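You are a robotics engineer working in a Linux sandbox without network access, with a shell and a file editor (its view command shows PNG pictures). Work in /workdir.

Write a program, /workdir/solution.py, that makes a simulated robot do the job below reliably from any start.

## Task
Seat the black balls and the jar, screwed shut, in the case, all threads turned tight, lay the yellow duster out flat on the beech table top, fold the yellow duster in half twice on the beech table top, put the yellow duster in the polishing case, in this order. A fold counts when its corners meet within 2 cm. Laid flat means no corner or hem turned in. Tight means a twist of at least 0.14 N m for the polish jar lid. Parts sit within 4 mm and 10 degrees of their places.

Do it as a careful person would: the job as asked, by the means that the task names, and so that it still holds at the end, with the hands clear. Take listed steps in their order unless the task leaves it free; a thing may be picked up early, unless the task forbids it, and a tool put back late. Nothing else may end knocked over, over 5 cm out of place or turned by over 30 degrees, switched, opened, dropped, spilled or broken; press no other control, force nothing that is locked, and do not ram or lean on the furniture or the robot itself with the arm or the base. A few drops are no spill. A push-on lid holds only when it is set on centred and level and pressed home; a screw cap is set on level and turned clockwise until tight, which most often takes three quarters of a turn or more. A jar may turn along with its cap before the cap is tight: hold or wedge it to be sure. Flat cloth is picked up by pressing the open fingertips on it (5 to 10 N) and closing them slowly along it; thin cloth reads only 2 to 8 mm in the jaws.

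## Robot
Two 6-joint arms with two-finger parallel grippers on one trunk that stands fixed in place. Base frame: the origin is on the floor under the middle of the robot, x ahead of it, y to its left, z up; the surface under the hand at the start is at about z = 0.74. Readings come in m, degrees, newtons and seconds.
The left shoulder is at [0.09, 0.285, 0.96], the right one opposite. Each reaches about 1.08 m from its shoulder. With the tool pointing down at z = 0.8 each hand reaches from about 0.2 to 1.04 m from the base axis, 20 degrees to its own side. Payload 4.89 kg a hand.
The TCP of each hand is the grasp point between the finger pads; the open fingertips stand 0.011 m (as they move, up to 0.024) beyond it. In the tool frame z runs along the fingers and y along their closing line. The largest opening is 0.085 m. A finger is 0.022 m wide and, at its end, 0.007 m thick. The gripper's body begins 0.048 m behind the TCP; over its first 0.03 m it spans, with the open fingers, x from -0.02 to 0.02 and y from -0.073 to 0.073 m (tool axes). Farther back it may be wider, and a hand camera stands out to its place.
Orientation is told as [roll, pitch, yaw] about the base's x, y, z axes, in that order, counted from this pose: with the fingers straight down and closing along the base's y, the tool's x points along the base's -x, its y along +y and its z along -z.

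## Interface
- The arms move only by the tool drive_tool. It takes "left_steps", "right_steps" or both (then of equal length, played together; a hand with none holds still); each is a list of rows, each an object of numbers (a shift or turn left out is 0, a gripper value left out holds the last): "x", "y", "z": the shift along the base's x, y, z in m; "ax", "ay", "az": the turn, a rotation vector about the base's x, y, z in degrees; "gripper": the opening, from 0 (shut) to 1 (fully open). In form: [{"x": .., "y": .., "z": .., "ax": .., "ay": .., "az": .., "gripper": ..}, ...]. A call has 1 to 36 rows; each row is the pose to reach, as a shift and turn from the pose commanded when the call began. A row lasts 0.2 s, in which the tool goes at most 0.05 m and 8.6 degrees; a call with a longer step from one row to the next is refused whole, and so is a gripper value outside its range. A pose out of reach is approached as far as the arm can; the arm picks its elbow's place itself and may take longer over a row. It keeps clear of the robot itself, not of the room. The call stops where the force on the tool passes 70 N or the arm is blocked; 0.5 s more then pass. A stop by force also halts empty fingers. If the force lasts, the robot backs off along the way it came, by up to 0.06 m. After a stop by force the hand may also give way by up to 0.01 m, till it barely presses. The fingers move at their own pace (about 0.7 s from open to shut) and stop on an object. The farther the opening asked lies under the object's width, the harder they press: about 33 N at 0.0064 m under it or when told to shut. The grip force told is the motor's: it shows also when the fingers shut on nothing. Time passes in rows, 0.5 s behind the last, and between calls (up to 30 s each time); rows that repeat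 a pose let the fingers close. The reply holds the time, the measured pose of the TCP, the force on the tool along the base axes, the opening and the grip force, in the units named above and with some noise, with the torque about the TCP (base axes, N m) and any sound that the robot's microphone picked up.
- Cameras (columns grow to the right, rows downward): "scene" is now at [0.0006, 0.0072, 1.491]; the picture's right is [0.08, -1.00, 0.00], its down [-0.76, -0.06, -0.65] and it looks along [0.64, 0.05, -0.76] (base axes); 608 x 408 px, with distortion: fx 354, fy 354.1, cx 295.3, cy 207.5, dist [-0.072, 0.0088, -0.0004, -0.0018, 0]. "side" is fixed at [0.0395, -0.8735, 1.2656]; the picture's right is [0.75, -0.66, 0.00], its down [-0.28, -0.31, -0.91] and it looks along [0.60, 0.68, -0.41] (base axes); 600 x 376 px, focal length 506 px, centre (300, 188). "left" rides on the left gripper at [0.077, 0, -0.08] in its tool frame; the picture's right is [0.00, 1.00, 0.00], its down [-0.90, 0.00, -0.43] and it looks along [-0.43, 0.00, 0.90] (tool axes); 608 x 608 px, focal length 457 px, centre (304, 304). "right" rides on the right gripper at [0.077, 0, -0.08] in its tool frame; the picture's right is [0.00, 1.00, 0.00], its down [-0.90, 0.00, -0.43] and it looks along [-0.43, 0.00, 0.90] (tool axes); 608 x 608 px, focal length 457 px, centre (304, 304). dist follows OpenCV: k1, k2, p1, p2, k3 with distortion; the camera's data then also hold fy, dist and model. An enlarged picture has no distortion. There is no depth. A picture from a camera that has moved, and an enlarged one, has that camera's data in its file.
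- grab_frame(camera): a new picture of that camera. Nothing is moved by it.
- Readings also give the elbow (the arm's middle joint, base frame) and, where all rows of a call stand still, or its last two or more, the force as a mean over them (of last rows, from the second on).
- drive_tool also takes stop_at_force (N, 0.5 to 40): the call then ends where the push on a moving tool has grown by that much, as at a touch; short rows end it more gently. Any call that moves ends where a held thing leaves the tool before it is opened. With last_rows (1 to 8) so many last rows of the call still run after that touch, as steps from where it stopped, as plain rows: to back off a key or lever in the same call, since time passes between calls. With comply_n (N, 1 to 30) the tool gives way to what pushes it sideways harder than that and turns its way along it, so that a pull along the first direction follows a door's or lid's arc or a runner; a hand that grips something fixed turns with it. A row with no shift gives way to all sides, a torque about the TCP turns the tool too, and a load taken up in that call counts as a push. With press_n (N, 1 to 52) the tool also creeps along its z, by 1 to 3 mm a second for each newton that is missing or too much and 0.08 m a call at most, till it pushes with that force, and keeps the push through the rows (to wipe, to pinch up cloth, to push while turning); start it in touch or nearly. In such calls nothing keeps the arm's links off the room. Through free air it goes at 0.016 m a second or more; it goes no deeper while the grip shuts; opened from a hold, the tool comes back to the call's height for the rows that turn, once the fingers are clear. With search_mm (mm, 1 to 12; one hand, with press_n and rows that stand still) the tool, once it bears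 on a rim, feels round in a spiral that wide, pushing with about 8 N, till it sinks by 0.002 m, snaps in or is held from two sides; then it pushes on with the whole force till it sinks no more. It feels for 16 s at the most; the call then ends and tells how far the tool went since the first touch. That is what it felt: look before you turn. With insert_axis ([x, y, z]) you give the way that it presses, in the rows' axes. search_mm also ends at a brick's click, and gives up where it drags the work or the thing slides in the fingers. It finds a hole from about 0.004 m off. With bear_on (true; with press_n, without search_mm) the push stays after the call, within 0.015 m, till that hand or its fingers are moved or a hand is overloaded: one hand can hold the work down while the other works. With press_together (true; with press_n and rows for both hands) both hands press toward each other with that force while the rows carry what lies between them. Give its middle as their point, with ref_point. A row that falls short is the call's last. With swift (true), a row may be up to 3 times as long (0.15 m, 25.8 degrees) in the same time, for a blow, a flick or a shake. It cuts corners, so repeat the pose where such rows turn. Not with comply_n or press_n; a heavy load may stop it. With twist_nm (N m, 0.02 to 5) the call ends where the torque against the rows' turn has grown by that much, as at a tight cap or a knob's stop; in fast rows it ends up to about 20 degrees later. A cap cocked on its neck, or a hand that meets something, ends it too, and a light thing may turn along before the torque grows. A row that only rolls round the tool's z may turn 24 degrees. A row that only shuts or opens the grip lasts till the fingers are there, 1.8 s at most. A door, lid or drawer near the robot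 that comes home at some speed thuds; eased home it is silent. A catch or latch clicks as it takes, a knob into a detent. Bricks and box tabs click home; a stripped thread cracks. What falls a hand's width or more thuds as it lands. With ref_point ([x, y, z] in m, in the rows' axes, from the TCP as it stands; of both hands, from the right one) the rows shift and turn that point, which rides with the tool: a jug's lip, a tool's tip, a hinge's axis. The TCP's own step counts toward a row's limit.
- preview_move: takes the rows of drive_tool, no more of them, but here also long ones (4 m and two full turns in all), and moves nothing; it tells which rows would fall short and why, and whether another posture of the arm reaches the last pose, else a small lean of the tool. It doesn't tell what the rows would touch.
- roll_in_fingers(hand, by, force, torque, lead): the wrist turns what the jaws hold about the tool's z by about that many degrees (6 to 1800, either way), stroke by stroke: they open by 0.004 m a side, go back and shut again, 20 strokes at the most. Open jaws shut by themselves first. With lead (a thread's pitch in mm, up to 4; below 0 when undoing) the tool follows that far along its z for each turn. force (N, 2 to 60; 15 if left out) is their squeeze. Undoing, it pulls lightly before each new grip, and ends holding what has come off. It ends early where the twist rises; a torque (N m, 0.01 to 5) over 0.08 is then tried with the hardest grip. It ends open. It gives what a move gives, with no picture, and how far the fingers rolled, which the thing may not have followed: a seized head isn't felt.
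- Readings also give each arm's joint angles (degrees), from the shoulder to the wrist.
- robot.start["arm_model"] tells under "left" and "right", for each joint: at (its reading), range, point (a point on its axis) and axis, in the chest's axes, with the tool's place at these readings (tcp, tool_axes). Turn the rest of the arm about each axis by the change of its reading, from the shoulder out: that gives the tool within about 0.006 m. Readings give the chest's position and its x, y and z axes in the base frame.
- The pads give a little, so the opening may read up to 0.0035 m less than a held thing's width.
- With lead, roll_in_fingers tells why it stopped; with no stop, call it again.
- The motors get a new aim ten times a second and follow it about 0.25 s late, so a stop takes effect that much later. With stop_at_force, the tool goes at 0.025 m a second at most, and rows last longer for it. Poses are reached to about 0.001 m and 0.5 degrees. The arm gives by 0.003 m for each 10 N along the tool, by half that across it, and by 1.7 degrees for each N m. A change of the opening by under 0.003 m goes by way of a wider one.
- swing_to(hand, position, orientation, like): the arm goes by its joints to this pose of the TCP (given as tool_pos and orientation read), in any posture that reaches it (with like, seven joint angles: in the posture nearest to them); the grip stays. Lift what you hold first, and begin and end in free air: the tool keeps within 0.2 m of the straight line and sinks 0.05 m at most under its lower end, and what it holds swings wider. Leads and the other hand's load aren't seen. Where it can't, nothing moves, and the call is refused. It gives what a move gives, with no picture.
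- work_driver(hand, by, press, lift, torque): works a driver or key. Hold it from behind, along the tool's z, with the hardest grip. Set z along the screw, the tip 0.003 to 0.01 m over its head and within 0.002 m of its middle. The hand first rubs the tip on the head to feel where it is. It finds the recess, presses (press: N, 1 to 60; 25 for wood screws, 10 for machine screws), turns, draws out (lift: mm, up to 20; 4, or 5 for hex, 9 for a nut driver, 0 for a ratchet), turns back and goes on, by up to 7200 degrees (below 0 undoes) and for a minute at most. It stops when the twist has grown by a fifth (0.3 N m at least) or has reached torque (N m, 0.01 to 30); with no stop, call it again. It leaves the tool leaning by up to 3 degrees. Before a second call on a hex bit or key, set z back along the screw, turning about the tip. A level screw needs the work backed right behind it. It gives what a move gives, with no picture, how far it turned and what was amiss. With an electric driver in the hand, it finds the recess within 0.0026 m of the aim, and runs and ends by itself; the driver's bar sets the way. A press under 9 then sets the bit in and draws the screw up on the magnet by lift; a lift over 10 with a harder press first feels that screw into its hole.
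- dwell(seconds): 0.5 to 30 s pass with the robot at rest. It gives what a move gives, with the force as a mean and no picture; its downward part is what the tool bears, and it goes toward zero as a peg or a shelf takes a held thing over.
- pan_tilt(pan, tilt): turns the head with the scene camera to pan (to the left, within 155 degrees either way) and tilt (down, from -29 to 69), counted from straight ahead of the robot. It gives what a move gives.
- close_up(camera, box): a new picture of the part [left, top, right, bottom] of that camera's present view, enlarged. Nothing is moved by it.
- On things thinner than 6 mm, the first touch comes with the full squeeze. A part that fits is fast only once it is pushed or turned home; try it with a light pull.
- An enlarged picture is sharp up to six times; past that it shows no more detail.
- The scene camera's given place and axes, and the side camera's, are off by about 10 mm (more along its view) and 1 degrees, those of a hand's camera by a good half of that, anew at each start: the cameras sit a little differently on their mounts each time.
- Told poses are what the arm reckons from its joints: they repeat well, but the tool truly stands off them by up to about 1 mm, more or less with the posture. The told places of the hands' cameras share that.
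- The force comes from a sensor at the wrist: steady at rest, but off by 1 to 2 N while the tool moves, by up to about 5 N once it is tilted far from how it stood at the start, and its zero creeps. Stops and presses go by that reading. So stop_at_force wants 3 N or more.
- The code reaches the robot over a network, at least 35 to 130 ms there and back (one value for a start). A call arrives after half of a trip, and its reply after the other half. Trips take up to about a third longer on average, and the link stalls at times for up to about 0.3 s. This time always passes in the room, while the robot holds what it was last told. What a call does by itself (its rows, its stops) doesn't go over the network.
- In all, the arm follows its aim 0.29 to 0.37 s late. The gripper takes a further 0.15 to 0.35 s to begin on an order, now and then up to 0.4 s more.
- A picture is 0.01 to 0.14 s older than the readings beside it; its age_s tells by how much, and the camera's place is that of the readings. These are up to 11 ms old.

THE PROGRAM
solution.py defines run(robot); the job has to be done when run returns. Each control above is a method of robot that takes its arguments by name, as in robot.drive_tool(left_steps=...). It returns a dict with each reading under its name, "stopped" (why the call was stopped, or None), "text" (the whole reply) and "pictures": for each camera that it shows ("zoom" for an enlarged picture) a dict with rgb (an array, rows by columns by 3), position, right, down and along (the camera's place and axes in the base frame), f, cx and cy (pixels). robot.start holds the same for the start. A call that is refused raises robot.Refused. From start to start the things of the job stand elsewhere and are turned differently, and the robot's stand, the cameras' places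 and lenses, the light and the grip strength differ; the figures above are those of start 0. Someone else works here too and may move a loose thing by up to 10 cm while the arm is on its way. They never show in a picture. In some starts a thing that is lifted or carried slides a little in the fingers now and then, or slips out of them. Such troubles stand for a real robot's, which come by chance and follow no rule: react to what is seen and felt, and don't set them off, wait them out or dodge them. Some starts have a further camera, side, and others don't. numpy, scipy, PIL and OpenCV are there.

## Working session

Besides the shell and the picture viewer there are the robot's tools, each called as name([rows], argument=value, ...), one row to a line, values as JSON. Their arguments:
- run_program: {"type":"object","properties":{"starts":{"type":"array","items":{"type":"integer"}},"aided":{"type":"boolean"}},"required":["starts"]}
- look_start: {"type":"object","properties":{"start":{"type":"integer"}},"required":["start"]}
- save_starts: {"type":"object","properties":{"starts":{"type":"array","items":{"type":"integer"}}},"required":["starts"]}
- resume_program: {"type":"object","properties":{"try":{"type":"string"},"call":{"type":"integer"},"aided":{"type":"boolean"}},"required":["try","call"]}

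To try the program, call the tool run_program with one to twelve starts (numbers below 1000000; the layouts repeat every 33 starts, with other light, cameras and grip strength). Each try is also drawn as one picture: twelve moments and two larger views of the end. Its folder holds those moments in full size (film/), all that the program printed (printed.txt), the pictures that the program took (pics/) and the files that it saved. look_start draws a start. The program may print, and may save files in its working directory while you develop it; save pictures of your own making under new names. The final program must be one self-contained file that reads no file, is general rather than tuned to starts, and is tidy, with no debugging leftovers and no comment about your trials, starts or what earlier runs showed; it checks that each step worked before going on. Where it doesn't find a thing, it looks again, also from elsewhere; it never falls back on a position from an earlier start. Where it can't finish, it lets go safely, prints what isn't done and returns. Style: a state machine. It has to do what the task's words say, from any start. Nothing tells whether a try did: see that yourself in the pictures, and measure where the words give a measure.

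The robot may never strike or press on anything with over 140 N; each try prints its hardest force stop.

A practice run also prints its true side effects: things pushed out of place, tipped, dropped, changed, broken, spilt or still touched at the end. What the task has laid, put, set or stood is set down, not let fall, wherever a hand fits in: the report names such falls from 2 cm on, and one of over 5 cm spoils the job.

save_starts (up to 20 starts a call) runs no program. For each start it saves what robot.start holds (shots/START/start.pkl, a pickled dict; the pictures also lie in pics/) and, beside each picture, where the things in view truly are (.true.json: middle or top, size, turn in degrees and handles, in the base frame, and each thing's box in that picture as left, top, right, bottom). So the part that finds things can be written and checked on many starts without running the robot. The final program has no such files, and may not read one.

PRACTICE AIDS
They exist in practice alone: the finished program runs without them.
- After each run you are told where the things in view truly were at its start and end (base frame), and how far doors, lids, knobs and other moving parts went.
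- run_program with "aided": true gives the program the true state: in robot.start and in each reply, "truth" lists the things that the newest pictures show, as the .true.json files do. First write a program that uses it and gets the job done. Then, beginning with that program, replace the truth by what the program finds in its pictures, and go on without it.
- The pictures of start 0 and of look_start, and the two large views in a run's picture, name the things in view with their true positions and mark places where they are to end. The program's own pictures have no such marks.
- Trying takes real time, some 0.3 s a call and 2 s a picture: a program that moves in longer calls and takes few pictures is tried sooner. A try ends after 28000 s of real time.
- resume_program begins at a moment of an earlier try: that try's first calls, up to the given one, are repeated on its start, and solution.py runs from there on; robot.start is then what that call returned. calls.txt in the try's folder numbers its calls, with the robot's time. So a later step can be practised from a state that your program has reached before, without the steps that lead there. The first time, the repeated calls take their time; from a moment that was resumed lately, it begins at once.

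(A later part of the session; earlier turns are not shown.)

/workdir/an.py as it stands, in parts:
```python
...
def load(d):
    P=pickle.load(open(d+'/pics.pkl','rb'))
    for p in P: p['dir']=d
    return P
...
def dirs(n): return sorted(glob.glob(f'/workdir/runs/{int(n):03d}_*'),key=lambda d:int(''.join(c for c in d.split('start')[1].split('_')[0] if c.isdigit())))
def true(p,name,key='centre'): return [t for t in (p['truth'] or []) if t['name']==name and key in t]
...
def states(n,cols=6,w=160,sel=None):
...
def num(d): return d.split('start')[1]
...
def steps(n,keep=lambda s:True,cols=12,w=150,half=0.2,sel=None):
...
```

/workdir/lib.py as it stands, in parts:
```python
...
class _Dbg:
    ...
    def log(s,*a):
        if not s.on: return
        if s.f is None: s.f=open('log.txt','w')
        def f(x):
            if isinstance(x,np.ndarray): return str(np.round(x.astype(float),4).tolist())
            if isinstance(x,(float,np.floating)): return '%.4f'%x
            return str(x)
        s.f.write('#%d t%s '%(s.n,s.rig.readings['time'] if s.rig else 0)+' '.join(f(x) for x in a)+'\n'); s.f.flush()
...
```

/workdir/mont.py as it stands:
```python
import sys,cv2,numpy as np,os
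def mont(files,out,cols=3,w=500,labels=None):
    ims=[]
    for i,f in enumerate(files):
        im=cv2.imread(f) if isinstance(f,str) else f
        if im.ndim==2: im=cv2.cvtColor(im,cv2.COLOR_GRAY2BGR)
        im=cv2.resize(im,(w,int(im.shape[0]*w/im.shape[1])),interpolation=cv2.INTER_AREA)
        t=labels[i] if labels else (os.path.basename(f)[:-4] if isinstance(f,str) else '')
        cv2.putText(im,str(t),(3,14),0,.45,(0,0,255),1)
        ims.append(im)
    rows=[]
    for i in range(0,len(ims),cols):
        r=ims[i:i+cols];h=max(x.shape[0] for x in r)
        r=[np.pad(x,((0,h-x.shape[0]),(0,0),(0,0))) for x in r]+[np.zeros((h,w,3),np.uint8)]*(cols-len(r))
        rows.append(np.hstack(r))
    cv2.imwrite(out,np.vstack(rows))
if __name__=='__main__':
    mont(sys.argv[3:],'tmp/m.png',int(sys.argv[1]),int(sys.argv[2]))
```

```bash
cd /workdir; cat src/c_find.py src/d_parts.py src/dbg.py an.py
```

```text
# ---------------------------------------------------------------- camera mounts and the table

def wood_grain(view, centre):
    plan = Plan(view, centre, 0.24, 0.0008)
    grain = cv2.GaussianBlur(plan.light, (0, 0), 0.8) - cv2.GaussianBlur(plan.light, (0, 0), 6)
    bare = cv2.morphologyEx((plan.wood() & (plan.red < 0.08)).astype(np.uint8), cv2.MORPH_CLOSE, plan.disc(0.008))
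    return plan, grain, cv2.erode(bare, np.ones((41, 41), np.uint8))


def grain_matches(first, second, search, half=16):
    """The pixels at which two views show the same marks in the wood."""
    (plan, grain, bare), (other_plan, other_grain, other_bare) = first, second
    edge = half + search
    shared = np.pad((bare & other_bare)[edge:-edge, edge:-edge], edge)
    marks = cv2.goodFeaturesToTrack(grain, 50, 0.03, 15, mask=shared, blockSize=11)
    pairs = []
    for u, v in [] if marks is None else marks[:, 0].astype(int):
        fit = cv2.matchTemplate(other_grain[v - edge:v + edge + 1, u - edge:u + edge + 1],
                                grain[v - half:v + half + 1, u - half:u + half + 1], cv2.TM_CCOEFF_NORMED)
        _, peak, _, (a, b) = cv2.minMaxLoc(fit)
        if peak > 0.65 and min(a, b) > 0 and max(a, b) < 2 * search:
            before, after = np.array([fit[b, a - 1], fit[b - 1, a]]), np.array([fit[b, a + 1], fit[b + 1, a]])
            fraction = (before - after) / (before + after - 2 * peak - 1e-6) / 2
            pairs.append([(u, v), fraction + (u + a - search, v + b - search)])
    points = above(plan.to_base(np.reshape(pairs, (-1, 2, 2))), 0.0)
    return plan.view.project(points[:, 0]), other_plan.view.project(points[:, 1])


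def find_mount(shots, centre):
    """The shift and turn of a hand camera that make its pictures of the table agree, or None."""
    mount = np.zeros(6)
    for search in (36, 10, 5):
        grains = [wood_grain(View.of_hand(picture, pose, mount), centre) for picture, pose in shots]
        matches = [(i, j, *grain_matches(grains[i], grains[j], search))
                   for i, j in itertools.combinations(range(len(shots)), 2)]

        def misfit(trial):
            views = [View.of_hand(picture, pose, trial) for picture, pose in shots]
            return np.concatenate([(views[i].ground(a) - views[j].ground(b)).ravel() for i, j, a, b in matches]
                                  + [0.02 * trial]) * 1000

        for tolerance in (3.0, 0.5):
            mount = least_squares(misfit, mount, loss="cauchy", f_scale=tolerance, x_scale=0.01).x
    errors = abs(misfit(mount))
    DBG.log("mount", mount, len(errors), np.median(errors))  #DBG
    return mount if (errors < 0.6).sum() > max(80, 0.6 * len(errors)) else None


def find_table(views):
    """The frame (x away from the robot) and half sizes of as much table top as the views show, or None."""
    plans = [Plan(view, (0.5, 0.0), 1.2, 0.004) for view in views]
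    blobs = plans[0].blobs(np.any([plan.wood() for plan in plans], axis=0), speck=0.05)
    blobs = [blob for blob in blobs if area(blob) > 0.015 and cdist(blob[::4], blobs[0][::4]).min() < 0.25]
    if sum(map(area, blobs)) < 0.2:
        return None
    outline = hull(np.vstack(blobs))
    frame, half = box_around(outline, bearing(centroid(outline)))
    if half[0] > half[1]:
        frame, half = box_around(outline, frame.angle + 90 * np.sign(frame.axes[1] @ frame.origin))
    return frame, half - 0.005



# ---------------------------------------------------------------- the case and the parts in pictures

def hexagon(centre, flats, corner_bearing):
    return ring(centre, flats / np.sqrt(3), 6, corner_bearing)


def case_rims():
    """Points along the case's outer edge and its tray's rim, and the ways outward from them."""
    figures = rectangle(CASE_HALF), TRAY_AT + rectangle(TRAY_HALF)
    marks = [(point, heading(bearing(b - a) + 90)) for figure in figures
             for a, b in zip(figure, np.roll(figure, 1, axis=0))
             for point in np.linspace(a, b, int(distance(a, b) / 0.003))[1:-1]]
    return np.moveaxis(marks, 1, 0)


RIM_POINTS, RIM_OUTWARD = case_rims()


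def rim_contrast(view, case, spread):
    """How much lighter the picture is just outside the case's rims than just inside them."""
    outer, inner = (above(case.to_base(RIM_POINTS + side * RIM_OUTWARD), CASE_HEIGHT) for side in (spread, -spread))
    shown = view.shows(outer)
    step = np.log((view.sample(outer) + 8) / (view.sample(inner) + 8))
    return np.tanh(np.maximum(step[shown], 0) / 0.6).sum() / max(shown.sum(), 100)


def fit_case(view, case):
    """The case's frame near a rough one, and how clearly its rims show there."""
    def moved(change):
        return Frame(case.origin + change[:2] / 1000, case.angle + change[2] / 2)

    trials = np.array(list(itertools.product(range(-12, 13, 3), range(-9, 10, 3), (-5, 0, 5))), float)
    change = max(trials, key=lambda trial: rim_contrast(view, moved(trial), 0.0025))
    for spread in (0.002, 0.0007):
        simplex = change + np.vstack([np.zeros(3), np.eye(3)]) * spread * 600
        change = minimize(lambda trial: -rim_contrast(view, moved(trial), spread), change, method="Nelder-Mead",
                          options={"initial_simplex": simplex, "xatol": 0.05, "fatol": 0.001}).x
    return moved(change), rim_contrast(view, moved(change), 0.0012)


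def find_case(view, table):
    """The case's frame, with x toward its pocket, if a view shows all of it; else None."""
    plan = Plan(view, table.origin, 0.7, 0.002, CASE_HEIGHT)
    walnut = plan.seen & (plan.light < -0.55) & (abs(plan.red - 0.14) < 0.16) & (abs(plan.yellow + 0.02) < 0.18)
    for outline in plan.blobs(walnut, speck=0.014, crack=0.006):
        box, half = box_around(outline, table.angle)
        if abs(np.sort(half)[::-1] - CASE_HALF).max() < 0.015:
            lengthwise = box.angle + 90 * (half[1] > half[0])
            case, clarity = max((fit_case(view, Frame(box.origin, wrap(lengthwise + turn))) for turn in (0, 180)),
                                key=lambda fit: fit[1])
            DBG.log("case", case.origin, case.angle, clarity)  #DBG
            if clarity > 0.33:
                return case
    return None


def ball_mask(plan):
    ground = ndimage.grey_closing(plan.light, size=int(0.02 / plan.scale))
    black = (plan.light < -0.8) & (plan.red + plan.yellow < -0.2) & (plan.red > -0.5)
    return ndimage.binary_fill_holes(black | (ground > -0.5) & (plan.light < ground - 0.7))


def polish_mask(plan):
    return (plan.light > -1.7) & (abs(plan.red - 0.04) < 0.125) & (plan.yellow < -0.15)


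def lid_mask(plan):
    return plan.red > 0.33


# A part is found by a round mark of one colour: its mask, its radius, and how high over the part's foot it lies.
# The fingers take the part where it has this width, with their tips at this height over its foot.
Part = namedtuple("Part", "name mask radius mark height width tips seated")
BALL = Part("ball", ball_mask, 0.0057, 0.007, 2 * BALL_RADIUS, 2 * BALL_RADIUS, 0.0018, 0.0156)
JAR = Part("jar", polish_mask, POLISH_RADIUS, JAR_HEIGHT, JAR_HEIGHT, JAR_FLATS, 0.019, 0.005)
LID = Part("lid", lid_mask, LID_RADIUS, 0.0105, LID_HEIGHT, 2 * LID_RADIUS, 0.0025, 0.045)


def find_marks(view, part, centre, half, foot=0.0):
    """The places, nearest the centre first, where a view shows such a part, if its foot is at this height."""
    plan = Plan(view, centre, half, min(half / 250, 0.001), foot + part.mark)
    places = []
    for outline in plan.blobs(plan.seen & part.mask(plan), speck=0.5 * part.radius, crack=0.002):
        size = np.sqrt(area(outline) / np.pi)
        place = centroid(outline)
        spokes = np.linalg.norm(outline - place, axis=1)
        if 0.7 < size / part.radius < 1.35 and spokes.min() > 0.55 * spokes.max():
            around = ring(place, 1.15 * size + 0.001)
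            walled = plan.at((plan.red < -0.08) & (plan.light > -1.5), around).mean() > 0.25
            if plan.at(plan.seen, around).all() and (walled or part is not JAR):
                places.append(place)
    return sorted(places, key=lambda place: distance(place, centre[:2]))


def on_rest(view, place):
    """Whether a ball lies on the green rest."""
    plan = Plan(view, place, 0.03, 0.001, BALL_RADIUS)
    return plan.at(plan.red < -0.55, ring(place, 0.012)).mean() > 0.5


def jar_corner(view, place, foot=0.0):
    """The bearing of one of the six corners of the jar."""
    plan = Plan(view, place, 0.05, 0.0003, foot + JAR_SHOULDER)
    pale = np.clip(-(plan.yellow + 0.12) / 0.08, -1, 1)

    def agreement(angle):
        edges = np.vstack([above(hexagon(place, JAR_FLATS, angle), foot + height) for height in (0, JAR_SHOULDER)])
        return pale[plan.inside(hull(view.ground(view.project(edges), foot + JAR_SHOULDER)))].sum()

    return float(np.argmax(ndimage.gaussian_filter1d([agreement(angle) for angle in range(60)], 2.0, mode="wrap")))


def slide_between(before, after, rim, search=30):
    """By how many pixels a held part, with this rim in the first view, has moved in the second."""
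    first, second = (np.float32(np.pad(tones(view.rgb) * (0.15, 1, 1), [(search, search)] * 2 + [(0, 0)], "edge"))
                     for view in (before, after))
    left, top, width, height = cv2.boundingRect(before.project(rim))
    fit = cv2.matchTemplate(second[top:, left:][:height + 2 * search, :width + 2 * search],
                            first[top + search:, left + search:][:height, :width], cv2.TM_CCOEFF_NORMED)
    DBG.log("slide", np.subtract(cv2.minMaxLoc(fit)[3], search), fit.max())  #DBG
    return distance(cv2.minMaxLoc(fit)[3], (search, search))

class _Dbg:
    def __init__(s):
        import time
        s.time=time; s.t0=time.time(); s.n=0; s.pics=[]; s.f=None; s.rig=None; s.tag=''; s.snaps={}; s.on=False
    def log(s,*a):
        if not s.on: return
        if s.f is None: s.f=open('log.txt','w')
        def f(x):
            if isinstance(x,np.ndarray): return str(np.round(x.astype(float),4).tolist())
            if isinstance(x,(float,np.floating)): return '%.4f'%x
            return str(x)
        s.f.write('#%d t%s '%(s.n,s.rig.readings['time'] if s.rig else 0)+' '.join(f(x) for x in a)+'\n'); s.f.flush()
    def call(s,rig,name,args,reply):
        s.rig=rig; s.n+=1; s.on=True
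        if name in('grab_frame','close_up'):
            for c,p in reply['pictures'].items():
                q=dict(p); q['rgb']=cv2.imencode('.png',p['rgb'])[1]
                cam=args['camera']
                s.pics.append(dict(n=s.n,tag=s.tag,cam=cam,pic=q,pose=rig.pose(cam) if cam in HANDS else None,mount=rig.mounts[cam].copy() if cam in HANDS else None,truth=reply.get('truth'),t=rig.readings['time']))
            s.log('  .',name,args,'pic',len(s.pics)-1)
        else:
            hs=[h for h in HANDS if h+'_steps' in args or args.get('hand')==h]
            s.log('  .',name,{k:(len(v) if 'steps' in k else v) for k,v in args.items()},*[x for h in hs for x in (h[0],np.round(rig.pose(h),4)[:3],np.round(rig.pose(h)[3:],1),'w',rig.width(h),'g',rig.readings[h+'_grip_force'],'F',rig.force(h),'Tz',rig.readings[h+'_ft_torque'][2])],'|'.join(l for l in reply['text'].split('\n') if not l.startswith(('time','left_','right_','chest','head','left joints','right joints')))[:330])
    def hook(s,*a): pass
    def truth(s,name,key='centre'):
        return [t for t in (s.rig.readings.get('truth') or []) if t['name']==name and key in t]
    def cloth(s,tag):
        for t in s.truth('yellow duster'): s.log('TRUE',tag,t['own_corners'],'open',t['lies_open'],'top',t['top_z'],{k:v for k,v in t.items() if k not in('own_corners','lies_open','top_z','name','centre','corners','box')})
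    def snap(s,f):
        b=f.bench; fr=lambda x:x and (x.origin.tolist(),x.angle)
        s.snaps[s.n]=dict(table=fr(b.table),half=b.half.tolist(),case=fr(b.case),site=fr(f.site),place=None if f.place is None else f.place.tolist(),mounts={h:m.tolist() for h,m in b.rig.mounts.items()},model=b.rig.readings['arm_model'])
    def save(s):
        import pickle
        s.log('real seconds',s.time.time()-s.t0,'cpu',s.time.process_time())
        pickle.dump(s.pics,open('pics.pkl','wb')); pickle.dump(s.snaps,open('snaps.pkl','wb'))
DBG=_Dbg()
_K={0: [0.62, 0.368, 0.743, 0.08], 1: [0.674, 0.459, 0.743, 0.08], 2: [0.786, 0.46, 0.793, 0.13], 3: [0.77, 0.311, 0.843, 0.03], 4: [0.774, 0.408, 0.793, 0.08], 5: [0.658, 0.503, 0.793, 0.13], 6: [0.647, 0.259, 0.693, -0.02], 7: [0.69, 0.392, 0.743, 0.03], 8: [0.831, 0.384, 0.843, 0.03], 9: [0.693, 0.479, 0.743, 0.08], 10: [0.912, -0.26, 0.688, -0.504], 11: [0.645, 0.368, 0.743, 0.03], 12: [0.776, 0.351, 0.793, 0.03], 13: [0.79, 0.256, 0.893, -0.12], 14: [0.801, 0.355, 0.843, 0.08], 15: [0.78, 0.345, 0.793, -0.02], 16: [0.67, 0.233, 0.743, -0.07], 17: [0.577, 0.387, 0.643, 0.03], 18: [0.696, 0.377, 0.843, 0.03], 19: [0.682, 0.378, 0.743, 0.03], 20: [0.851, 0.407, 0.893, 0.13], 21: [0.577, 0.402, 0.693, 0.08], 22: [0.745, 0.397, 0.793, 0.08], 23: [0.611, 0.491, 0.743, 0.18], 24: [0.85, 0.206, 0.893, -0.12], 25: [0.857, 0.317, 0.893, -0.02], 26: [0.657, 0.451, 0.793, 0.13], 27: [0.666, 0.38, 0.743, 0.13], 28: [0.823, 0.329, 0.843, 0.03], 29: [0.717, 0.453, 0.743, 0.13], 30: [0.717, 0.471, 0.743, 0.13], 31: [0.896, 0.485, 0.943, 0.13], 32: [0.694, 0.302, 0.743, -0.07]}
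def WHICH(robot):
    T=robot.start['truth']; q=[t['centre'][:2] for t in T if t['name']=='yellow duster'][0]+[(t.get('centre') or t['top'])[:2] for t in T if t['name']=='beech table top'][0]
    return min(_K,key=lambda k:distance(_K[k],q))
def RESTORE(robot,sn):
    robot.start.setdefault('arm_model',sn['model'])
    r=robot.dwell(seconds=0.5)
    for k,v in r.items(): robot.start.setdefault(k,v)
    rig=Rig(robot); DBG.rig=rig; DBG.on=True; b=Bench(rig); f=Folder(b)
    b.table=Frame(*sn['table']); b.half=np.array(sn['half']); b.case=Frame(*sn['case']); rig.facing=b.table.angle
    f.site=sn['site'] and Frame(*sn['site']); f.place=sn['place'] and np.array(sn['place'])
    rig.mounts={h:np.array(m) for h,m in sn['mounts'].items()}; b.calibrated=set(HANDS)
    return rig,b,f
import sys,pickle,glob,json,os
sys.path.insert(0,'/workdir')
from lib import *
from mont import mont
def load(d):
    P=pickle.load(open(d+'/pics.pkl','rb'))
    for p in P: p['dir']=d
    return P
def view(p):
    q=dict(p['pic']);q['rgb']=cv2.imdecode(q['rgb'],1)
    return View(q) if p['pose'] is None else View.of_hand(q,p['pose'],p['mount'])
def dirs(n): return sorted(glob.glob(f'/workdir/runs/{int(n):03d}_*'),key=lambda d:int(''.join(c for c in d.split('start')[1].split('_')[0] if c.isdigit())))
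def true(p,name,key='centre'): return [t for t in (p['truth'] or []) if t['name']==name and key in t]
def top(p,half=0.22,mark=True):
    v=view(p);c=v.ground([304,226]);s=find_duster(v,c)
    if s: c=s.centre
    pl=Plan(v,c,half,0.001,0.002);im=pl.rgb[...,::-1].copy()
    if mark:
        for t in true(p,'yellow duster'):
            for k in t['own_corners']: cv2.circle(im,tuple(map(int,pl.to_cells(v.ground(v.project(np.array(k)),0.002)))),3,(255,0,0),-1)
        for k in p.get('picks',[]): cv2.circle(im,tuple(map(int,pl.to_cells(k))),9,(0,0,255),2)
    return np.ascontiguousarray(im.transpose(1,0,2)[::-1,::-1])
def states(n,cols=6,w=160,sel=None):
    ims=[];lab=[]
    for d in dirs(n):
        s=d.split('start')[1]
        if sel and s not in sel: continue
        P=[p for p in load(d) if p['tag']=='duster']
        r=[top(p) for p in P];l=[f"{s} #{p['n']}" for p in P]
        k=-len(r)%cols;ims+=r+[np.zeros((10,10,3),'u1')]*k;lab+=l+['']*k
    return ims,lab
def num(d): return d.split('start')[1]
def gaps(K):
    D=cdist(K,K)*1000; return round(min(max(D[0,1],D[2,3]),max(D[0,3],D[1,2]))),round(D.max())
def steps(n,keep=lambda s:True,cols=12,w=150,half=0.2,sel=None):
    ims=[];lab=[]
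    for d in dirs(n):
        if not os.path.exists(d+'/pics.pkl') or sel and int(num(d)) not in sel: continue
        P=[p for p in load(d) if 'step' in p and keep(p['step'])]
        r=[top(p,half) for p in P];l=[]
        for p in P:
            t=true(p,'yellow duster'); l.append(f"{num(d)} {p['step']} "+(f"{t[0]['lies_open']} "+('' if p['step'][0]=='s' else str(gaps(t[0]['own_corners'])[t[0]['lies_open']<.38])) if t else ''))
        k=-len(r)%cols;ims+=r+[np.zeros((10,10,3),'u1')]*k;lab+=l+['']*k
    mont(ims,'tmp/m.png',cols,w,lab)
```

```bash
cd /workdir; cat src/g_parts.py; ls runs | tail -50
```

```text
# ---------------------------------------------------------------- balls, jar and lid

Grasp = namedtuple("Grasp", "hand yaw seat_yaw pitch offset room")
STROKE, TIGHT = 40, 0.28


class Packer:
    """Seats the balls and the jar in the case and screws the lid on."""

    def __init__(self, bench):
        self.bench, self.rig = bench, bench.rig

    def seats(self, part):
        return self.bench.case.to_base(SOCKETS_AT if part is BALL else [POCKET_AT])

    def free_seats(self, view, part):
        return [seat for seat in self.seats(part)
                if all(distance(place, seat) > 0.003 for place in find_marks(view, part, seat, 0.04, part.seated))]

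    def loose(self, view, part, centre, half):
        """The places, as (x, y, height of the foot), of such parts that are not in their seats."""
        bench, places = self.bench, []
        for seen in find_marks(view, part, centre, half):
            pixel = view.project(above(seen, part.mark))
            local = bench.case.to_local(view.ground(pixel, CASE_HEIGHT + part.mark))
            if (abs(local - TRAY_AT) < TRAY_HALF).all():
                foot = CASE_FLOOR
            elif (abs(local) < CASE_HALF).all():
                foot = CASE_HEIGHT
            else:
                foot = REST_LIFT if part is BALL and on_rest(view, seen) else 0.0
            place = view.ground(pixel, foot + part.mark)
            in_seat = cdist([view.ground(pixel, part.seated + part.mark)], self.seats(part)).min() < 0.003
            if not in_seat and distance(bench.on_table(place, 0.0), place) < 0.01:
                places.append(np.r_[place, foot])
        return places

    def find(self, part):
        """A loose part's place, with a close view of it."""
        bench = self.bench
        for wide in bench.search_views():
            for rough in self.loose(wide, part, wide.ground(wide.centre), 0.5):
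                view = bench.overview(rough, 0.26)
                DBG.pics[-1]["tag"] = "find " + part.name  #DBG
                places = self.loose(view, part, rough, 0.14)
                if places:
                    return places[0], view
        raise Setback(f"no loose {part.name} is in sight")

    @staticmethod
    def holding(part, place, yaw, pitch, offset=0.0):
        """The pose in which the fingers hold a part whose foot is at this place."""
        tips = above(place[:2] + offset * heading(yaw), place[2] + part.tips + FINGER_HALF_WIDTH * np.sin(np.radians(pitch)))
        return pose_with(UP * tip_length(part.width), tips, yaw, pitch * heading(yaw))

    def room_around(self, part, place, view):
        """A function that tells how far points lie from whatever stands beside a part."""
        case = self.bench.case
        plan = Plan(view, place, 0.1, 0.001, place[2] + 0.006)
        body = np.vstack([above(ring(place, part.width * 0.58 + 0.004), place[2] + rise) for rise in (0, part.height)])
        others = plan.seen & ((abs(plan.red - 0.05) > 0.18) | (abs(plan.yellow - 0.02) > 0.22)) & (plan.red > -0.5)
        others &= ~plan.inside(hull(view.ground(view.project(body), place[2] + 0.006)))
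        others = ndimage.binary_opening(others | (plan.red < -0.5) & (place[2] != REST_LIFT), iterations=2)
        if place[2] + part.tips < CASE_HEIGHT:
            tray = plan.inside(case.to_base(TRAY_AT + rectangle(TRAY_HALF)))
            others |= plan.inside(case.to_base(rectangle(CASE_HALF))) & ~tray
        room = (ndimage.distance_transform_edt(~others) - ndimage.distance_transform_edt(others)) * plan.scale
        return lambda points: plan.at(room, points)

    def plan_grasp(self, part, place, seat, view):
        """The grasp that has room for the fingers and reaches both the part and its seat with the least pitch."""
        room, case = self.room_around(part, place, view), self.bench.case
        fingers = np.array([(x, side * (part.width / 2 + y)) for x in np.linspace(-1, 1, 5) * FINGER_HALF_WIDTH
                            for y in (0.002, 0.008, 0.014, 0.02) for side in (1, -1)])
        corner, step = (jar_corner(view, place[:2], place[2]), 60) if part is JAR else (case.angle, 15)
        choices = []
        for (hand, arm), angle in itertools.product(self.rig.arms.items(), range(0, 360, step)):
            turn = wrap(corner + angle - arm.azimuth(place))
            yaw, seat_yaw = arm.azimuth(place) + turn, arm.azimuth(seat) + wrap(case.angle - arm.azimuth(seat), 60)
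            stations = [(place, yaw)] + [(seat, seat_yaw + swing * (part is LID)) for swing in (-STROKE, STROKE)]
            pitch = next((pitch for pitch in range(0, 31, 2) if all(
                arm.spare(raised(self.holding(part, *station, pitch), rise)) >= 0
                for station in stations for rise in (0, 0.06))), None)
            if pitch is not None:
                for offset in (0.0, 0.0065, -0.0065) if part is BALL else (0.0,):
                    clear = room(Frame(place[:2], yaw).to_base(fingers + (offset, 0))).min()
                    cost = pitch / 10 + abs(turn) / 120 + distance(arm.base[:2], seat[:2]) + 220 * abs(offset)
                    choices.append((cost - 200 * min(clear, 0.015) + 5 * (clear <= 0),
                                    Grasp(hand, yaw, seat_yaw, pitch, offset, clear)))
        if not choices:
            raise Setback(f"the {part.name} is out of reach")
        return min(choices)[1]

    def pick(self, part, seat):
        """Closes a hand on a loose part; returns the grasp and the part's place."""
        rig = self.rig
        place, view = self.find(part)
        grasp = self.plan_grasp(part, place, seat, view)
        hand = grasp.hand
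        DBG.log("grasp", part.name, place, *grasp)  #DBG
        rig.travel(hand, raised(self.holding(part, place, grasp.yaw, grasp.pitch), 0.06), width=part.width + 0.016)
        places = self.loose(rig.view(hand), part, place, 0.06)
        DBG.pics[-1]["tag"] = "hover " + part.name; DBG.log("hover", *places)  #DBG
        if not places or distance(places[0], place) > 0.004:
            raise Setback(f"the {part.name} is no longer where it was seen")
        pose = self.holding(part, places[0], grasp.yaw, grasp.pitch, grasp.offset)
        rig.move(hand, raised(pose, 0.03), pace=0.02)
        if rig.follow({hand: [pose]}, pace=0.004, stop_at_force=5):
            if rig.pose(hand)[2] > pose[2] + 0.004:
                raise Setback(f"the fingers met something beside the {part.name}")
            rig.move(hand, raised(rig.pose(hand), 0.001))
        rig.grip([hand], part.width + 0.006, part.width, 0, 0)
        self.check_hold(hand, part)
        return grasp, places[0]

    def check_hold(self, hand, part):
        if not -0.0045 < self.rig.width(hand) - part.width < 0.003:
            raise Setback(f"the {part.name} is not held as it should be")

    def carry(self, part, grasp, place, goal):
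        """Takes a held part from its place to another, gently and low over what lies on the way."""
        rig, case = self.rig, self.bench.case
        tall = [(socket, BALL_RADIUS, BALL.seated + BALL.height) for socket in case.to_base(SOCKETS_AT)]
        if part is not JAR:
            jars = [jar for view in self.bench.views for jar in self.loose(view, JAR, case.origin, 0.35)]
            tall += [(jar[:2], 0.025, JAR_HEIGHT + CASE_FLOOR) for jar in jars + [case.to_base(POCKET_AT)]]
        points = np.linspace(place[:2], goal[:2], int(distance(place[:2], goal[:2]) / 0.015) + 2)
        yaws = np.linspace(rig.pose(grasp.hand)[3], grasp.seat_yaw, len(points))
        feet = [0.007 + max([CASE_HEIGHT] + [height for centre, radius, height in tall
                                             if distance(point, centre) < radius + part.width / 2 + 0.035])
                for point in points]
        way = [self.holding(part, np.r_[point, foot], yaw, grasp.pitch, grasp.offset)
               for point, foot, yaw in [*zip(points, feet, yaws), (goal[:2], goal[2], grasp.seat_yaw)]]
        rig.move(grasp.hand, *way, pace=0.016)
        self.check_hold(grasp.hand, part)

    def bring(self, part, seat, rim):
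        """Picks a part up and holds it just over its seat's rim; one that has slid is set aside instead."""
        goal = np.r_[seat, rim + 0.005]
        grasp, place = self.pick(part, goal)
        before = self.rig.view(grasp.hand)
        DBG.pics[-1]["tag"] = "held " + part.name  #DBG
        self.carry(part, grasp, place, goal)
        slide = slide_between(before, self.rig.view(grasp.hand), above(ring(place, part.radius + 0.002), place[2] + part.mark))
        DBG.pics[-1]["tag"] = "brought " + part.name  #DBG
        if slide > 4.5 and part is not BALL:
            self.set_aside(part, grasp, seat)
            raise Setback(f"the {part.name} slid in the fingers")
        return grasp

    def set_aside(self, part, grasp, seat):
        """Stands a part in the tray, where it can be gripped anew."""
        self.carry(part, grasp, seat, np.r_[self.bench.case.to_base(TRAY_AT + (0.03, 0)), CASE_FLOOR + 0.015])
        self.rig.touch(grasp.hand, 0.025)
        self.leave(grasp.hand, part)

    def leave(self, hand, part):
        rig = self.rig
        rig.grip([hand], part.width + 0.004, part.width + 0.014)
        rig.move(hand, raised(rig.pose(hand), 0.04), pace=0.02)

    def seat_balls(self):
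        """Seats one ball; tells whether both were in already."""
        free = self.free_seats(self.bench.see_case(), BALL)
        if free:
            hand = self.bring(BALL, free[0], CASE_HEIGHT).hand
            self.rig.touch(hand, 0.016)
            self.leave(hand, BALL)
        return not free

    def seat_jar(self):
        """Seats the jar; tells whether it was in already."""
        rig = self.rig
        free = self.free_seats(self.bench.see_case(), JAR)
        if not free:
            return True
        grasp = self.bring(JAR, free[0], CASE_HEIGHT)
        hand, home = grasp.hand, self.holding(JAR, np.r_[free[0], JAR.seated], grasp.seat_yaw, grasp.pitch)
        rig.touch(hand, 0.025, force=12)
        DBG.log("jar over home", rig.pose(hand)[:3] - home[:3])  #DBG
        if rig.pose(hand)[2] > home[2] + 0.006:
            rig.call("drive_tool", **{hand + "_steps": [{"z": 0.0}] * 4}, press_n=12, search_mm=4, insert_axis=[0, 0, -1])
            DBG.log("jar over home", rig.pose(hand)[:3] - home[:3])  #DBG
        if rig.pose(hand)[2] > home[2] + 0.008:
            self.set_aside(JAR, grasp, place_of(TIP, rig.pose(hand)))
            raise Setback("the jar does not enter its pocket")
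        self.leave(hand, JAR)
        return False

    def swing(self, grasp, seat, turn, **options):
        """Swings the hand round the jar's axis until it is turned this far from its middle posture."""
        yaws = np.linspace(self.rig.pose(grasp.hand)[3], grasp.seat_yaw + turn, 15)[1:]
        way = [self.holding(LID, np.r_[seat, LID.seated + 0.001], yaw, grasp.pitch) for yaw in yaws]
        return self.rig.follow({grasp.hand: way}, **options)

    def stroke(self, grasp, seat, sense):
        """Grips the lid anew and turns it, clockwise for a sense of -1; tells how far, and if it came to a stop."""
        rig, hand = self.rig, grasp.hand
        rig.grip([hand], LID.width + 0.012)
        self.swing(grasp, seat, -sense * STROKE)
        rig.grip([hand], LID.width, 0)
        self.check_hold(hand, LID)
        start = rig.pose(hand)[3]
        stopped = self.swing(grasp, seat, sense * STROKE, press_n=6, insert_axis=[0, 0, -1], twist_nm=0.3 + 0.12 * sense)
        return abs(rig.pose(hand)[3] - start), bool(stopped)

    def tighten(self, grasp, seat):
        """Turns the lid on slowly, pressing so that the case stays put; tells whether the twist came to be tight."""
        lever = above(seat, LID.seated) - self.rig.pose(grasp.hand)[:3]
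        rows = [{"az": -max(row, 0.0)} for row in range(-8, 19)]
        stopped = self.rig.call("drive_tool", **{grasp.hand + "_steps": rows}, ref_point=lever.tolist(),
                                press_n=16, insert_axis=[0, 0, -1], twist_nm=TIGHT)["stopped"]
        return "torque" in (stopped or "")

    def screw_lid(self):
        """Sets the lid on the jar, which the pocket keeps from turning, and screws it tight."""
        rig = self.rig
        view = self.bench.see_case()
        seat, on_jar = self.seats(LID)[0], not self.free_seats(view, LID)
        if on_jar:
            place = np.r_[seat, LID.seated]
            grasp = self.plan_grasp(LID, place, place, view)
            rig.travel(grasp.hand, self.holding(LID, place, grasp.seat_yaw, grasp.pitch), 0.14, width=LID.width + 0.02)
        else:
            grasp = self.bring(LID, seat, JAR.seated + JAR_HEIGHT)
            rig.touch(grasp.hand, 0.014, force=8)
        turned = 0.0
        for _ in range(10):
            turn, stopped = self.stroke(grasp, seat, -1)
            turned += turn
            DBG.log("turned", turned, stopped)  #DBG
            if stopped and self.tighten(grasp, seat):
                break
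        else:
            raise Setback("the lid does not come tight")
        if turned < 150 and not on_jar:
            for _ in range(int(turned / (2 * STROKE)) + 2):
                self.stroke(grasp, seat, 1)
            raise Setback("the lid came to a stop too early")
        DBG.hook(self, grasp, seat)  #DBG
        self.leave(grasp.hand, LID)
        return not self.free_seats(self.bench.see_case(), LID)
006_start1
006_start12
006_start2
006_start20
006_start3
006_start31
006_start7
007_start0
007_start1
007_start12
007_start20
007_start3
007_start31
008_start10
008_start3
008_start31
008_start45
009_start0
009_start1
009_start12
009_start17
009_start19
009_start2
009_start3
009_start4
009_start5
009_start6
009_start7
009_start9
010_start9
011_start9
012_start9
013_start9
014_start9
015_start9
016_start9
017_start9
018_start33
018_start34
018_start35
018_start36
018_start37
018_start38
018_start39
018_start40
018_start41
018_start42
018_start44
018_start78
019_start78
```

```bash
cd /workdir; python3 - <<'E'
from an import *
steps(18,cols=14,w=140)
E
cat tmp/show.py; grep -h "TRUE" runs/018_start78/log.txt | tail -12 | cut -c1-420; python3 -c "
import json
for t in json.load(open('/workdir/shots/0/pics/000_scene.true.json')): print(t)" 2>&1 | cut -c1-500 | head -30; ls shots | head -3; ls shots/0 shots/0/*
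```

```text
from an import *
import os
P=load(os.environ['D']);ims=[];lab=[]
for p in P:
    if p['tag']=='duster': ims.append(top(p,0.19))
    elif p['tag'] in('pinched','laid'): ims.append(cv2.imdecode(p['pic']['rgb'],1)[300:,150:458,::-1].copy())
    elif p['tag'].startswith('side'):
        v=view(p);t=true(p,'yellow duster')
        if not t: continue
        u=v.project(np.array(t[0]['centre']));ims.append(cv2.resize(cv2.getRectSubPix(v.rgb[...,::-1].copy(),(150,150),tuple(map(float,u))),(300,300)))
    else: continue
    lab.append(f"{p['n']} {p['tag']}")
mont(ims,'tmp/m.png',int(os.environ.get('C',5)),int(os.environ.get('W',300)),lab)
#138 t266.8 TRUE laid [[0.845, -0.061, 0.741], [0.576, -0.044, 0.75], [0.575, 0.226, 0.75], [0.828, 0.223, 0.766]] open 0.9100 top 0.7660 {}
#144 t281.1 TRUE seen [[0.845, -0.061, 0.741], [0.565, -0.048, 0.754], [0.57, 0.23, 0.755], [0.83, 0.224, 0.765]] open 0.9500 top 0.7650 {}
#157 t313.4 TRUE laid [[0.577, -0.046, 0.748], [0.566, 0.233, 0.757], [0.829, 0.248, 0.759], [0.833, -0.025, 0.765]] open 0.9000 top 0.7650 {}
#163 t325.9 TRUE seen [[0.566, -0.046, 0.741], [0.546, 0.227, 0.756], [0.829, 0.248, 0.759], [0.833, -0.025, 0.766]] open 0.9400 top 0.7660 {}
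#176 t356.2 TRUE laid [[0.837, -0.051, 0.753], [0.833, 0.24, 0.752], [0.569, 0.233, 0.756], [0.562, -0.049, 0.765]] open 0.9400 top 0.7650 {}
#182 t369.8 TRUE seen [[0.837, -0.05, 0.753], [0.832, 0.24, 0.752], [0.55, 0.236, 0.748], [0.551, -0.052, 0.741]] open 0.9800 top 0.7590 {}
#194 t403.1 TRUE laid [[0.846, 0.146, 0.741], [0.836, 0.145, 0.754], [0.551, 0.143, 0.751], [0.552, 0.143, 0.75]] open 0.4900 top 0.7620 {}
#200 t415.5 TRUE seen [[0.846, 0.146, 0.741], [0.836, 0.146, 0.754], [0.551, 0.144, 0.75], [0.552, 0.143, 0.749]] open 0.4900 top 0.7570 {}
#210 t447.2 TRUE laid [[0.764, 0.125, 0.741], [0.751, 0.126, 0.757], [0.744, 0.145, 0.749], [0.748, 0.114, 0.74]] open 0.2700 top 0.7620 {}
#216 t460.6 TRUE seen [[0.764, 0.125, 0.741], [0.751, 0.126, 0.758], [0.744, 0.145, 0.749], [0.748, 0.114, 0.74]] open 0.2700 top 0.7620 {}
#227 t491.5 TRUE laid [[0.797, -0.361, 0.746], [0.801, -0.325, 0.76], [0.82, -0.341, 0.753], [0.787, -0.348, 0.745]] open 0.2200 top 0.7760 {}
#238 t504.2 TRUE seen [[0.794, -0.354, 0.746], [0.799, -0.319, 0.761], [0.819, -0.336, 0.753], [0.785, -0.342, 0.745]] open 0.2200 top 0.7760 {}
time_s
things
0
1
10
shots/0/start.pkl

shots/0:
pics
start.pkl

shots/0/pics:
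000_left.json
000_left.png
000_left.true.json
000_right.json
000_right.png
000_right.true.json
000_scene.json
000_scene.png
000_scene.true.json
000_side.json
000_side.png
000_side.true.json
```

View /workdir/tmp/m.png

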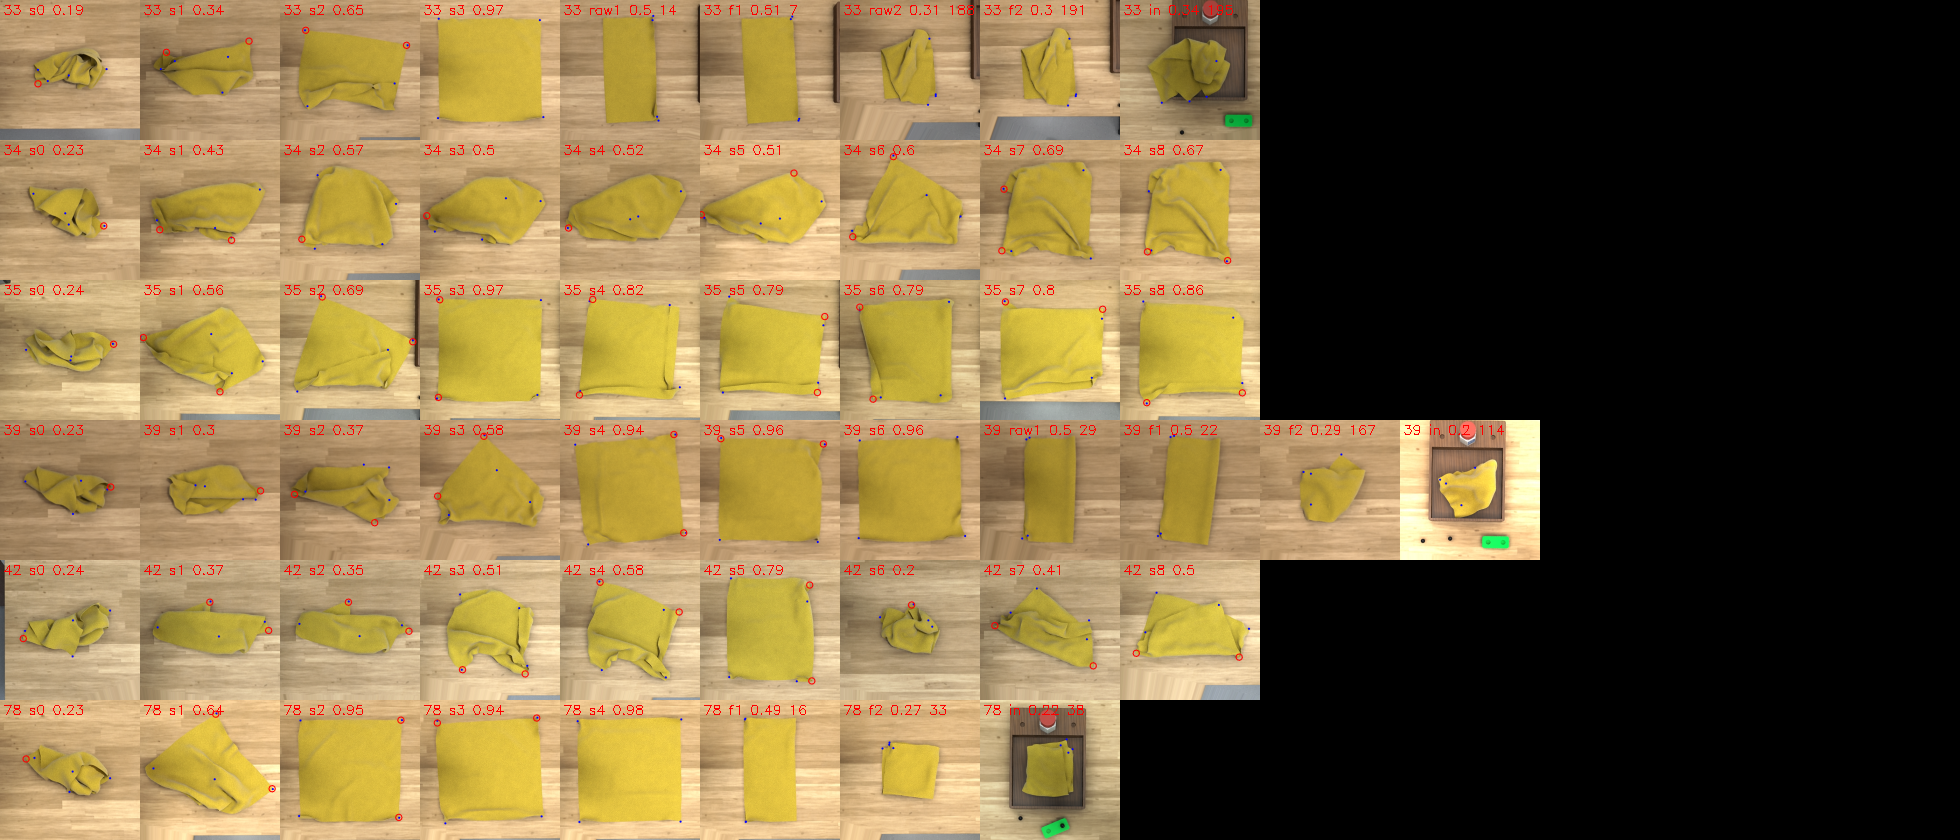

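```bash
cd /workdir; grep -H VARIANT runs/009_*/log.txt | cut -c1-80; ls tmp/src_009; grep -n "def pinch" -A32 tmp/src_009/h_fold.py | cut -c1-170; grep -n "def release" -A26 tmp/src_009/h_fold.py| cut -c1-170; python3 - <<'E'
from an import *
ims,lab=states(9,cols=6)
mont(ims,'tmp/m.png',12,160,lab)
import re
for d in dirs(18):
    if not os.path.exists(d+'/log.txt'): continue
    L=open(d+'/log.txt').read().split('\n')
    out=[]
    for i,l in enumerate(L):
        if "'press_n': 9" in l and 'steps\': 12' in l: out.append(re.findall(r' w ([\d.]+)',L[i+1]))
    print(num(d),out)
E
```

```text
runs/009_start0/log.txt:#0 t0.0 VARIANT A 0
runs/009_start1/log.txt:#0 t0.0 VARIANT B 1
runs/009_start12/log.txt:#0 t0.0 VARIANT E 12
runs/009_start17/log.txt:#0 t0.0 VARIANT C 17
runs/009_start19/log.txt:#0 t0.0 VARIANT D 19
runs/009_start2/log.txt:#0 t0.0 VARIANT C 2
runs/009_start3/log.txt:#0 t0.0 VARIANT D 3
runs/009_start4/log.txt:#0 t0.0 VARIANT A 4
runs/009_start5/log.txt:#0 t0.0 VARIANT F 5
runs/009_start6/log.txt:#0 t0.0 VARIANT B 6
runs/009_start7/log.txt:#0 t0.0 VARIANT F 7
runs/009_start9/log.txt:#0 t0.0 VARIANT E 9
a_core.py
b_view.py
c_find.py
d_parts.py
dbg.py
e_duster.py
f_bench.py
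g_parts.py
h_fold.py
106:    def pinch(self, poses, inward):
107-        """Presses the fingertips on the cloth and closes them, the inner one staying where it is."""
108-        rig, width = self.rig, P["width"]
109-        self.hover(poses, width)
110-        rig.move_all({hand: [raised(pose, 0.04), raised(pose, 0.014)] for hand, pose in poses.items()}, pace=0.025)
111-        for hand in poses:
112-            rig.touch(hand, 0.02)
113-        steps = {}
114-        for hand, pose in poses.items():
115-            line = heading(pose[3] + 90)
116-            x, y = P["follow"] * line * (line @ inward(pose)) * width / 2
117-            steps[hand + "_steps"] = [{"x": x * lag, "y": y * lag, "gripper": (1 - part) * width / FULL_OPEN}
118-                                      for lag, part in itertools.pairwise(np.r_[np.linspace(0, 1, 10), 1, 1, 1].tolist())]
119-        rig.call("drive_tool", **steps, press_n=P["press"])
120-        rig.follow({hand: [raised(rig.pose(hand), 0.005)] for hand in poses}, pace=0.002)
121-        rig.grip(poses, 0)
122-        for hand in poses: rig.view(hand); DBG.pics[-1]["tag"] = "pinched"  #DBG
123-        self.check_hold(poses)
124-
125-    def check_hold(self, hands):
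126-        for hand in hands:
127-            if self.rig.width(hand) < 0.0005:
128-                raise Setback(f"the {hand} hand has no hold of the duster")
129-
130-    def release(self, hands, centre):
131-        """Opens the fingers and strokes outward from the cloth's centre, which lays the pinched spot down."""
132-        rig, outward = self.rig, {}
133-        for hand in hands:
134-            line = heading(rig.pose(hand)[3] + 90)
135-            outward[hand] = line * np.sign(line @ (place_of(TIP, rig.pose(hand))[:2] - centre))
136-        if P["release"] == "press":
137-            for hand in hands:
138-                rig.touch(hand, 0.012, 3)
130:    def release(self, hands, centre):
131-        """Opens the fingers and strokes outward from the cloth's centre, which lays the pinched spot down."""
132-        rig, outward = self.rig, {}
133-        for hand in hands:
134-            line = heading(rig.pose(hand)[3] + 90)
135-            outward[hand] = line * np.sign(line @ (place_of(TIP, rig.pose(hand))[:2] - centre))
136-        if P["release"] == "press":
137-            for hand in hands:
138-                rig.touch(hand, 0.012, 3)
139-            rig.call("drive_tool", press_n=4, **{hand + "_steps": [
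140-                {"x": outward[hand][0] * 0.02 * lag, "y": outward[hand][1] * 0.02 * lag, "gripper": part * 0.04 / FULL_OPEN}
141-                for lag, part in itertools.pairwise(np.r_[np.linspace(0, 1, 10), 1].tolist())] for hand in hands})
142-            rig.follow({hand: [raised(rig.pose(hand), 0.004)] for hand in hands})
143-        else:
144-            rig.grip(hands, 0.016)
145-        rig.follow({hand: [rig.arms[hand].lifted(shifted(rig.pose(hand), 0.04 * outward[hand]), height) for height in (0, 0.1)]
146-                    for hand in hands}, pace=0.012)
147-
148-    def perform(self, plan, centre):
149-        """Pinches, follows the routes of a plan and lets go, leaving the duster about this centre."""
150-        rig, routes = self.rig, plan[1]
151-        self.pinch({hand: poses[0] for hand, poses in routes.items()}, lambda pose: unit(self.place - place_of(TIP, pose)[:2]))
152-        rig.move_all({hand: poses[1:] for hand, poses in routes.items()}, pace=0.03)
153-        self.check_hold(routes)
154-        for hand in routes: rig.view(hand); DBG.pics[-1]["tag"] = "laid"  #DBG
155-        self.release(routes, centre)
156-        self.place = centre
33 [['0.0028'], ['0.0088', '0.0021'], ['0.0021', '0.0021'], ['0.0021', '0.0021'], ['0.0021'], ['0.0028']]
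34 [['0.0016'], ['0.0029', '0.0032'], ['0.0081'], ['0.0081'], ['0.0020'], ['0.0020', '0.0020'], ['0.0020', '0.0016'], ['0.0023', '0.0000'], ['0.0023', '0.0023']]
35 [['0.0015'], ['0.0015', '0.0023'], ['0.0019', '0.0019'], ['0.0023', '0.0015'], ['0.0023', '0.0015'], ['0.0019', '0.0076'], ['0.0023', '0.0023'], ['0.0015', '0.0068'], ['0.0019', '0.0023']]
39 [['0.0035'], ['0.0020'], ['0.0024', '0.0020'], ['0.0020', '0.0020'], ['0.0015', '0.0020'], ['0.0020', '0.0015'], ['0.0015', '0.0011'], ['0.0015'], ['0.0048']]
42 [['0.0021'], ['0.0000', '0.0021'], ['0.0021', '0.0032'], ['0.0021', '0.0032'], ['0.0091', '0.0024'], ['0.0024', '0.0010'], ['0.0021'], ['0.0024', '0.0032'], ['0.0028', '0.0028']]
78 [['0.0020'], ['0.0020', '0.0020'], ['0.0020', '0.0020'], ['0.0020', '0.0017'], ['0.0025', '0.0025'], ['0.0048'], ['0.0039']]
```

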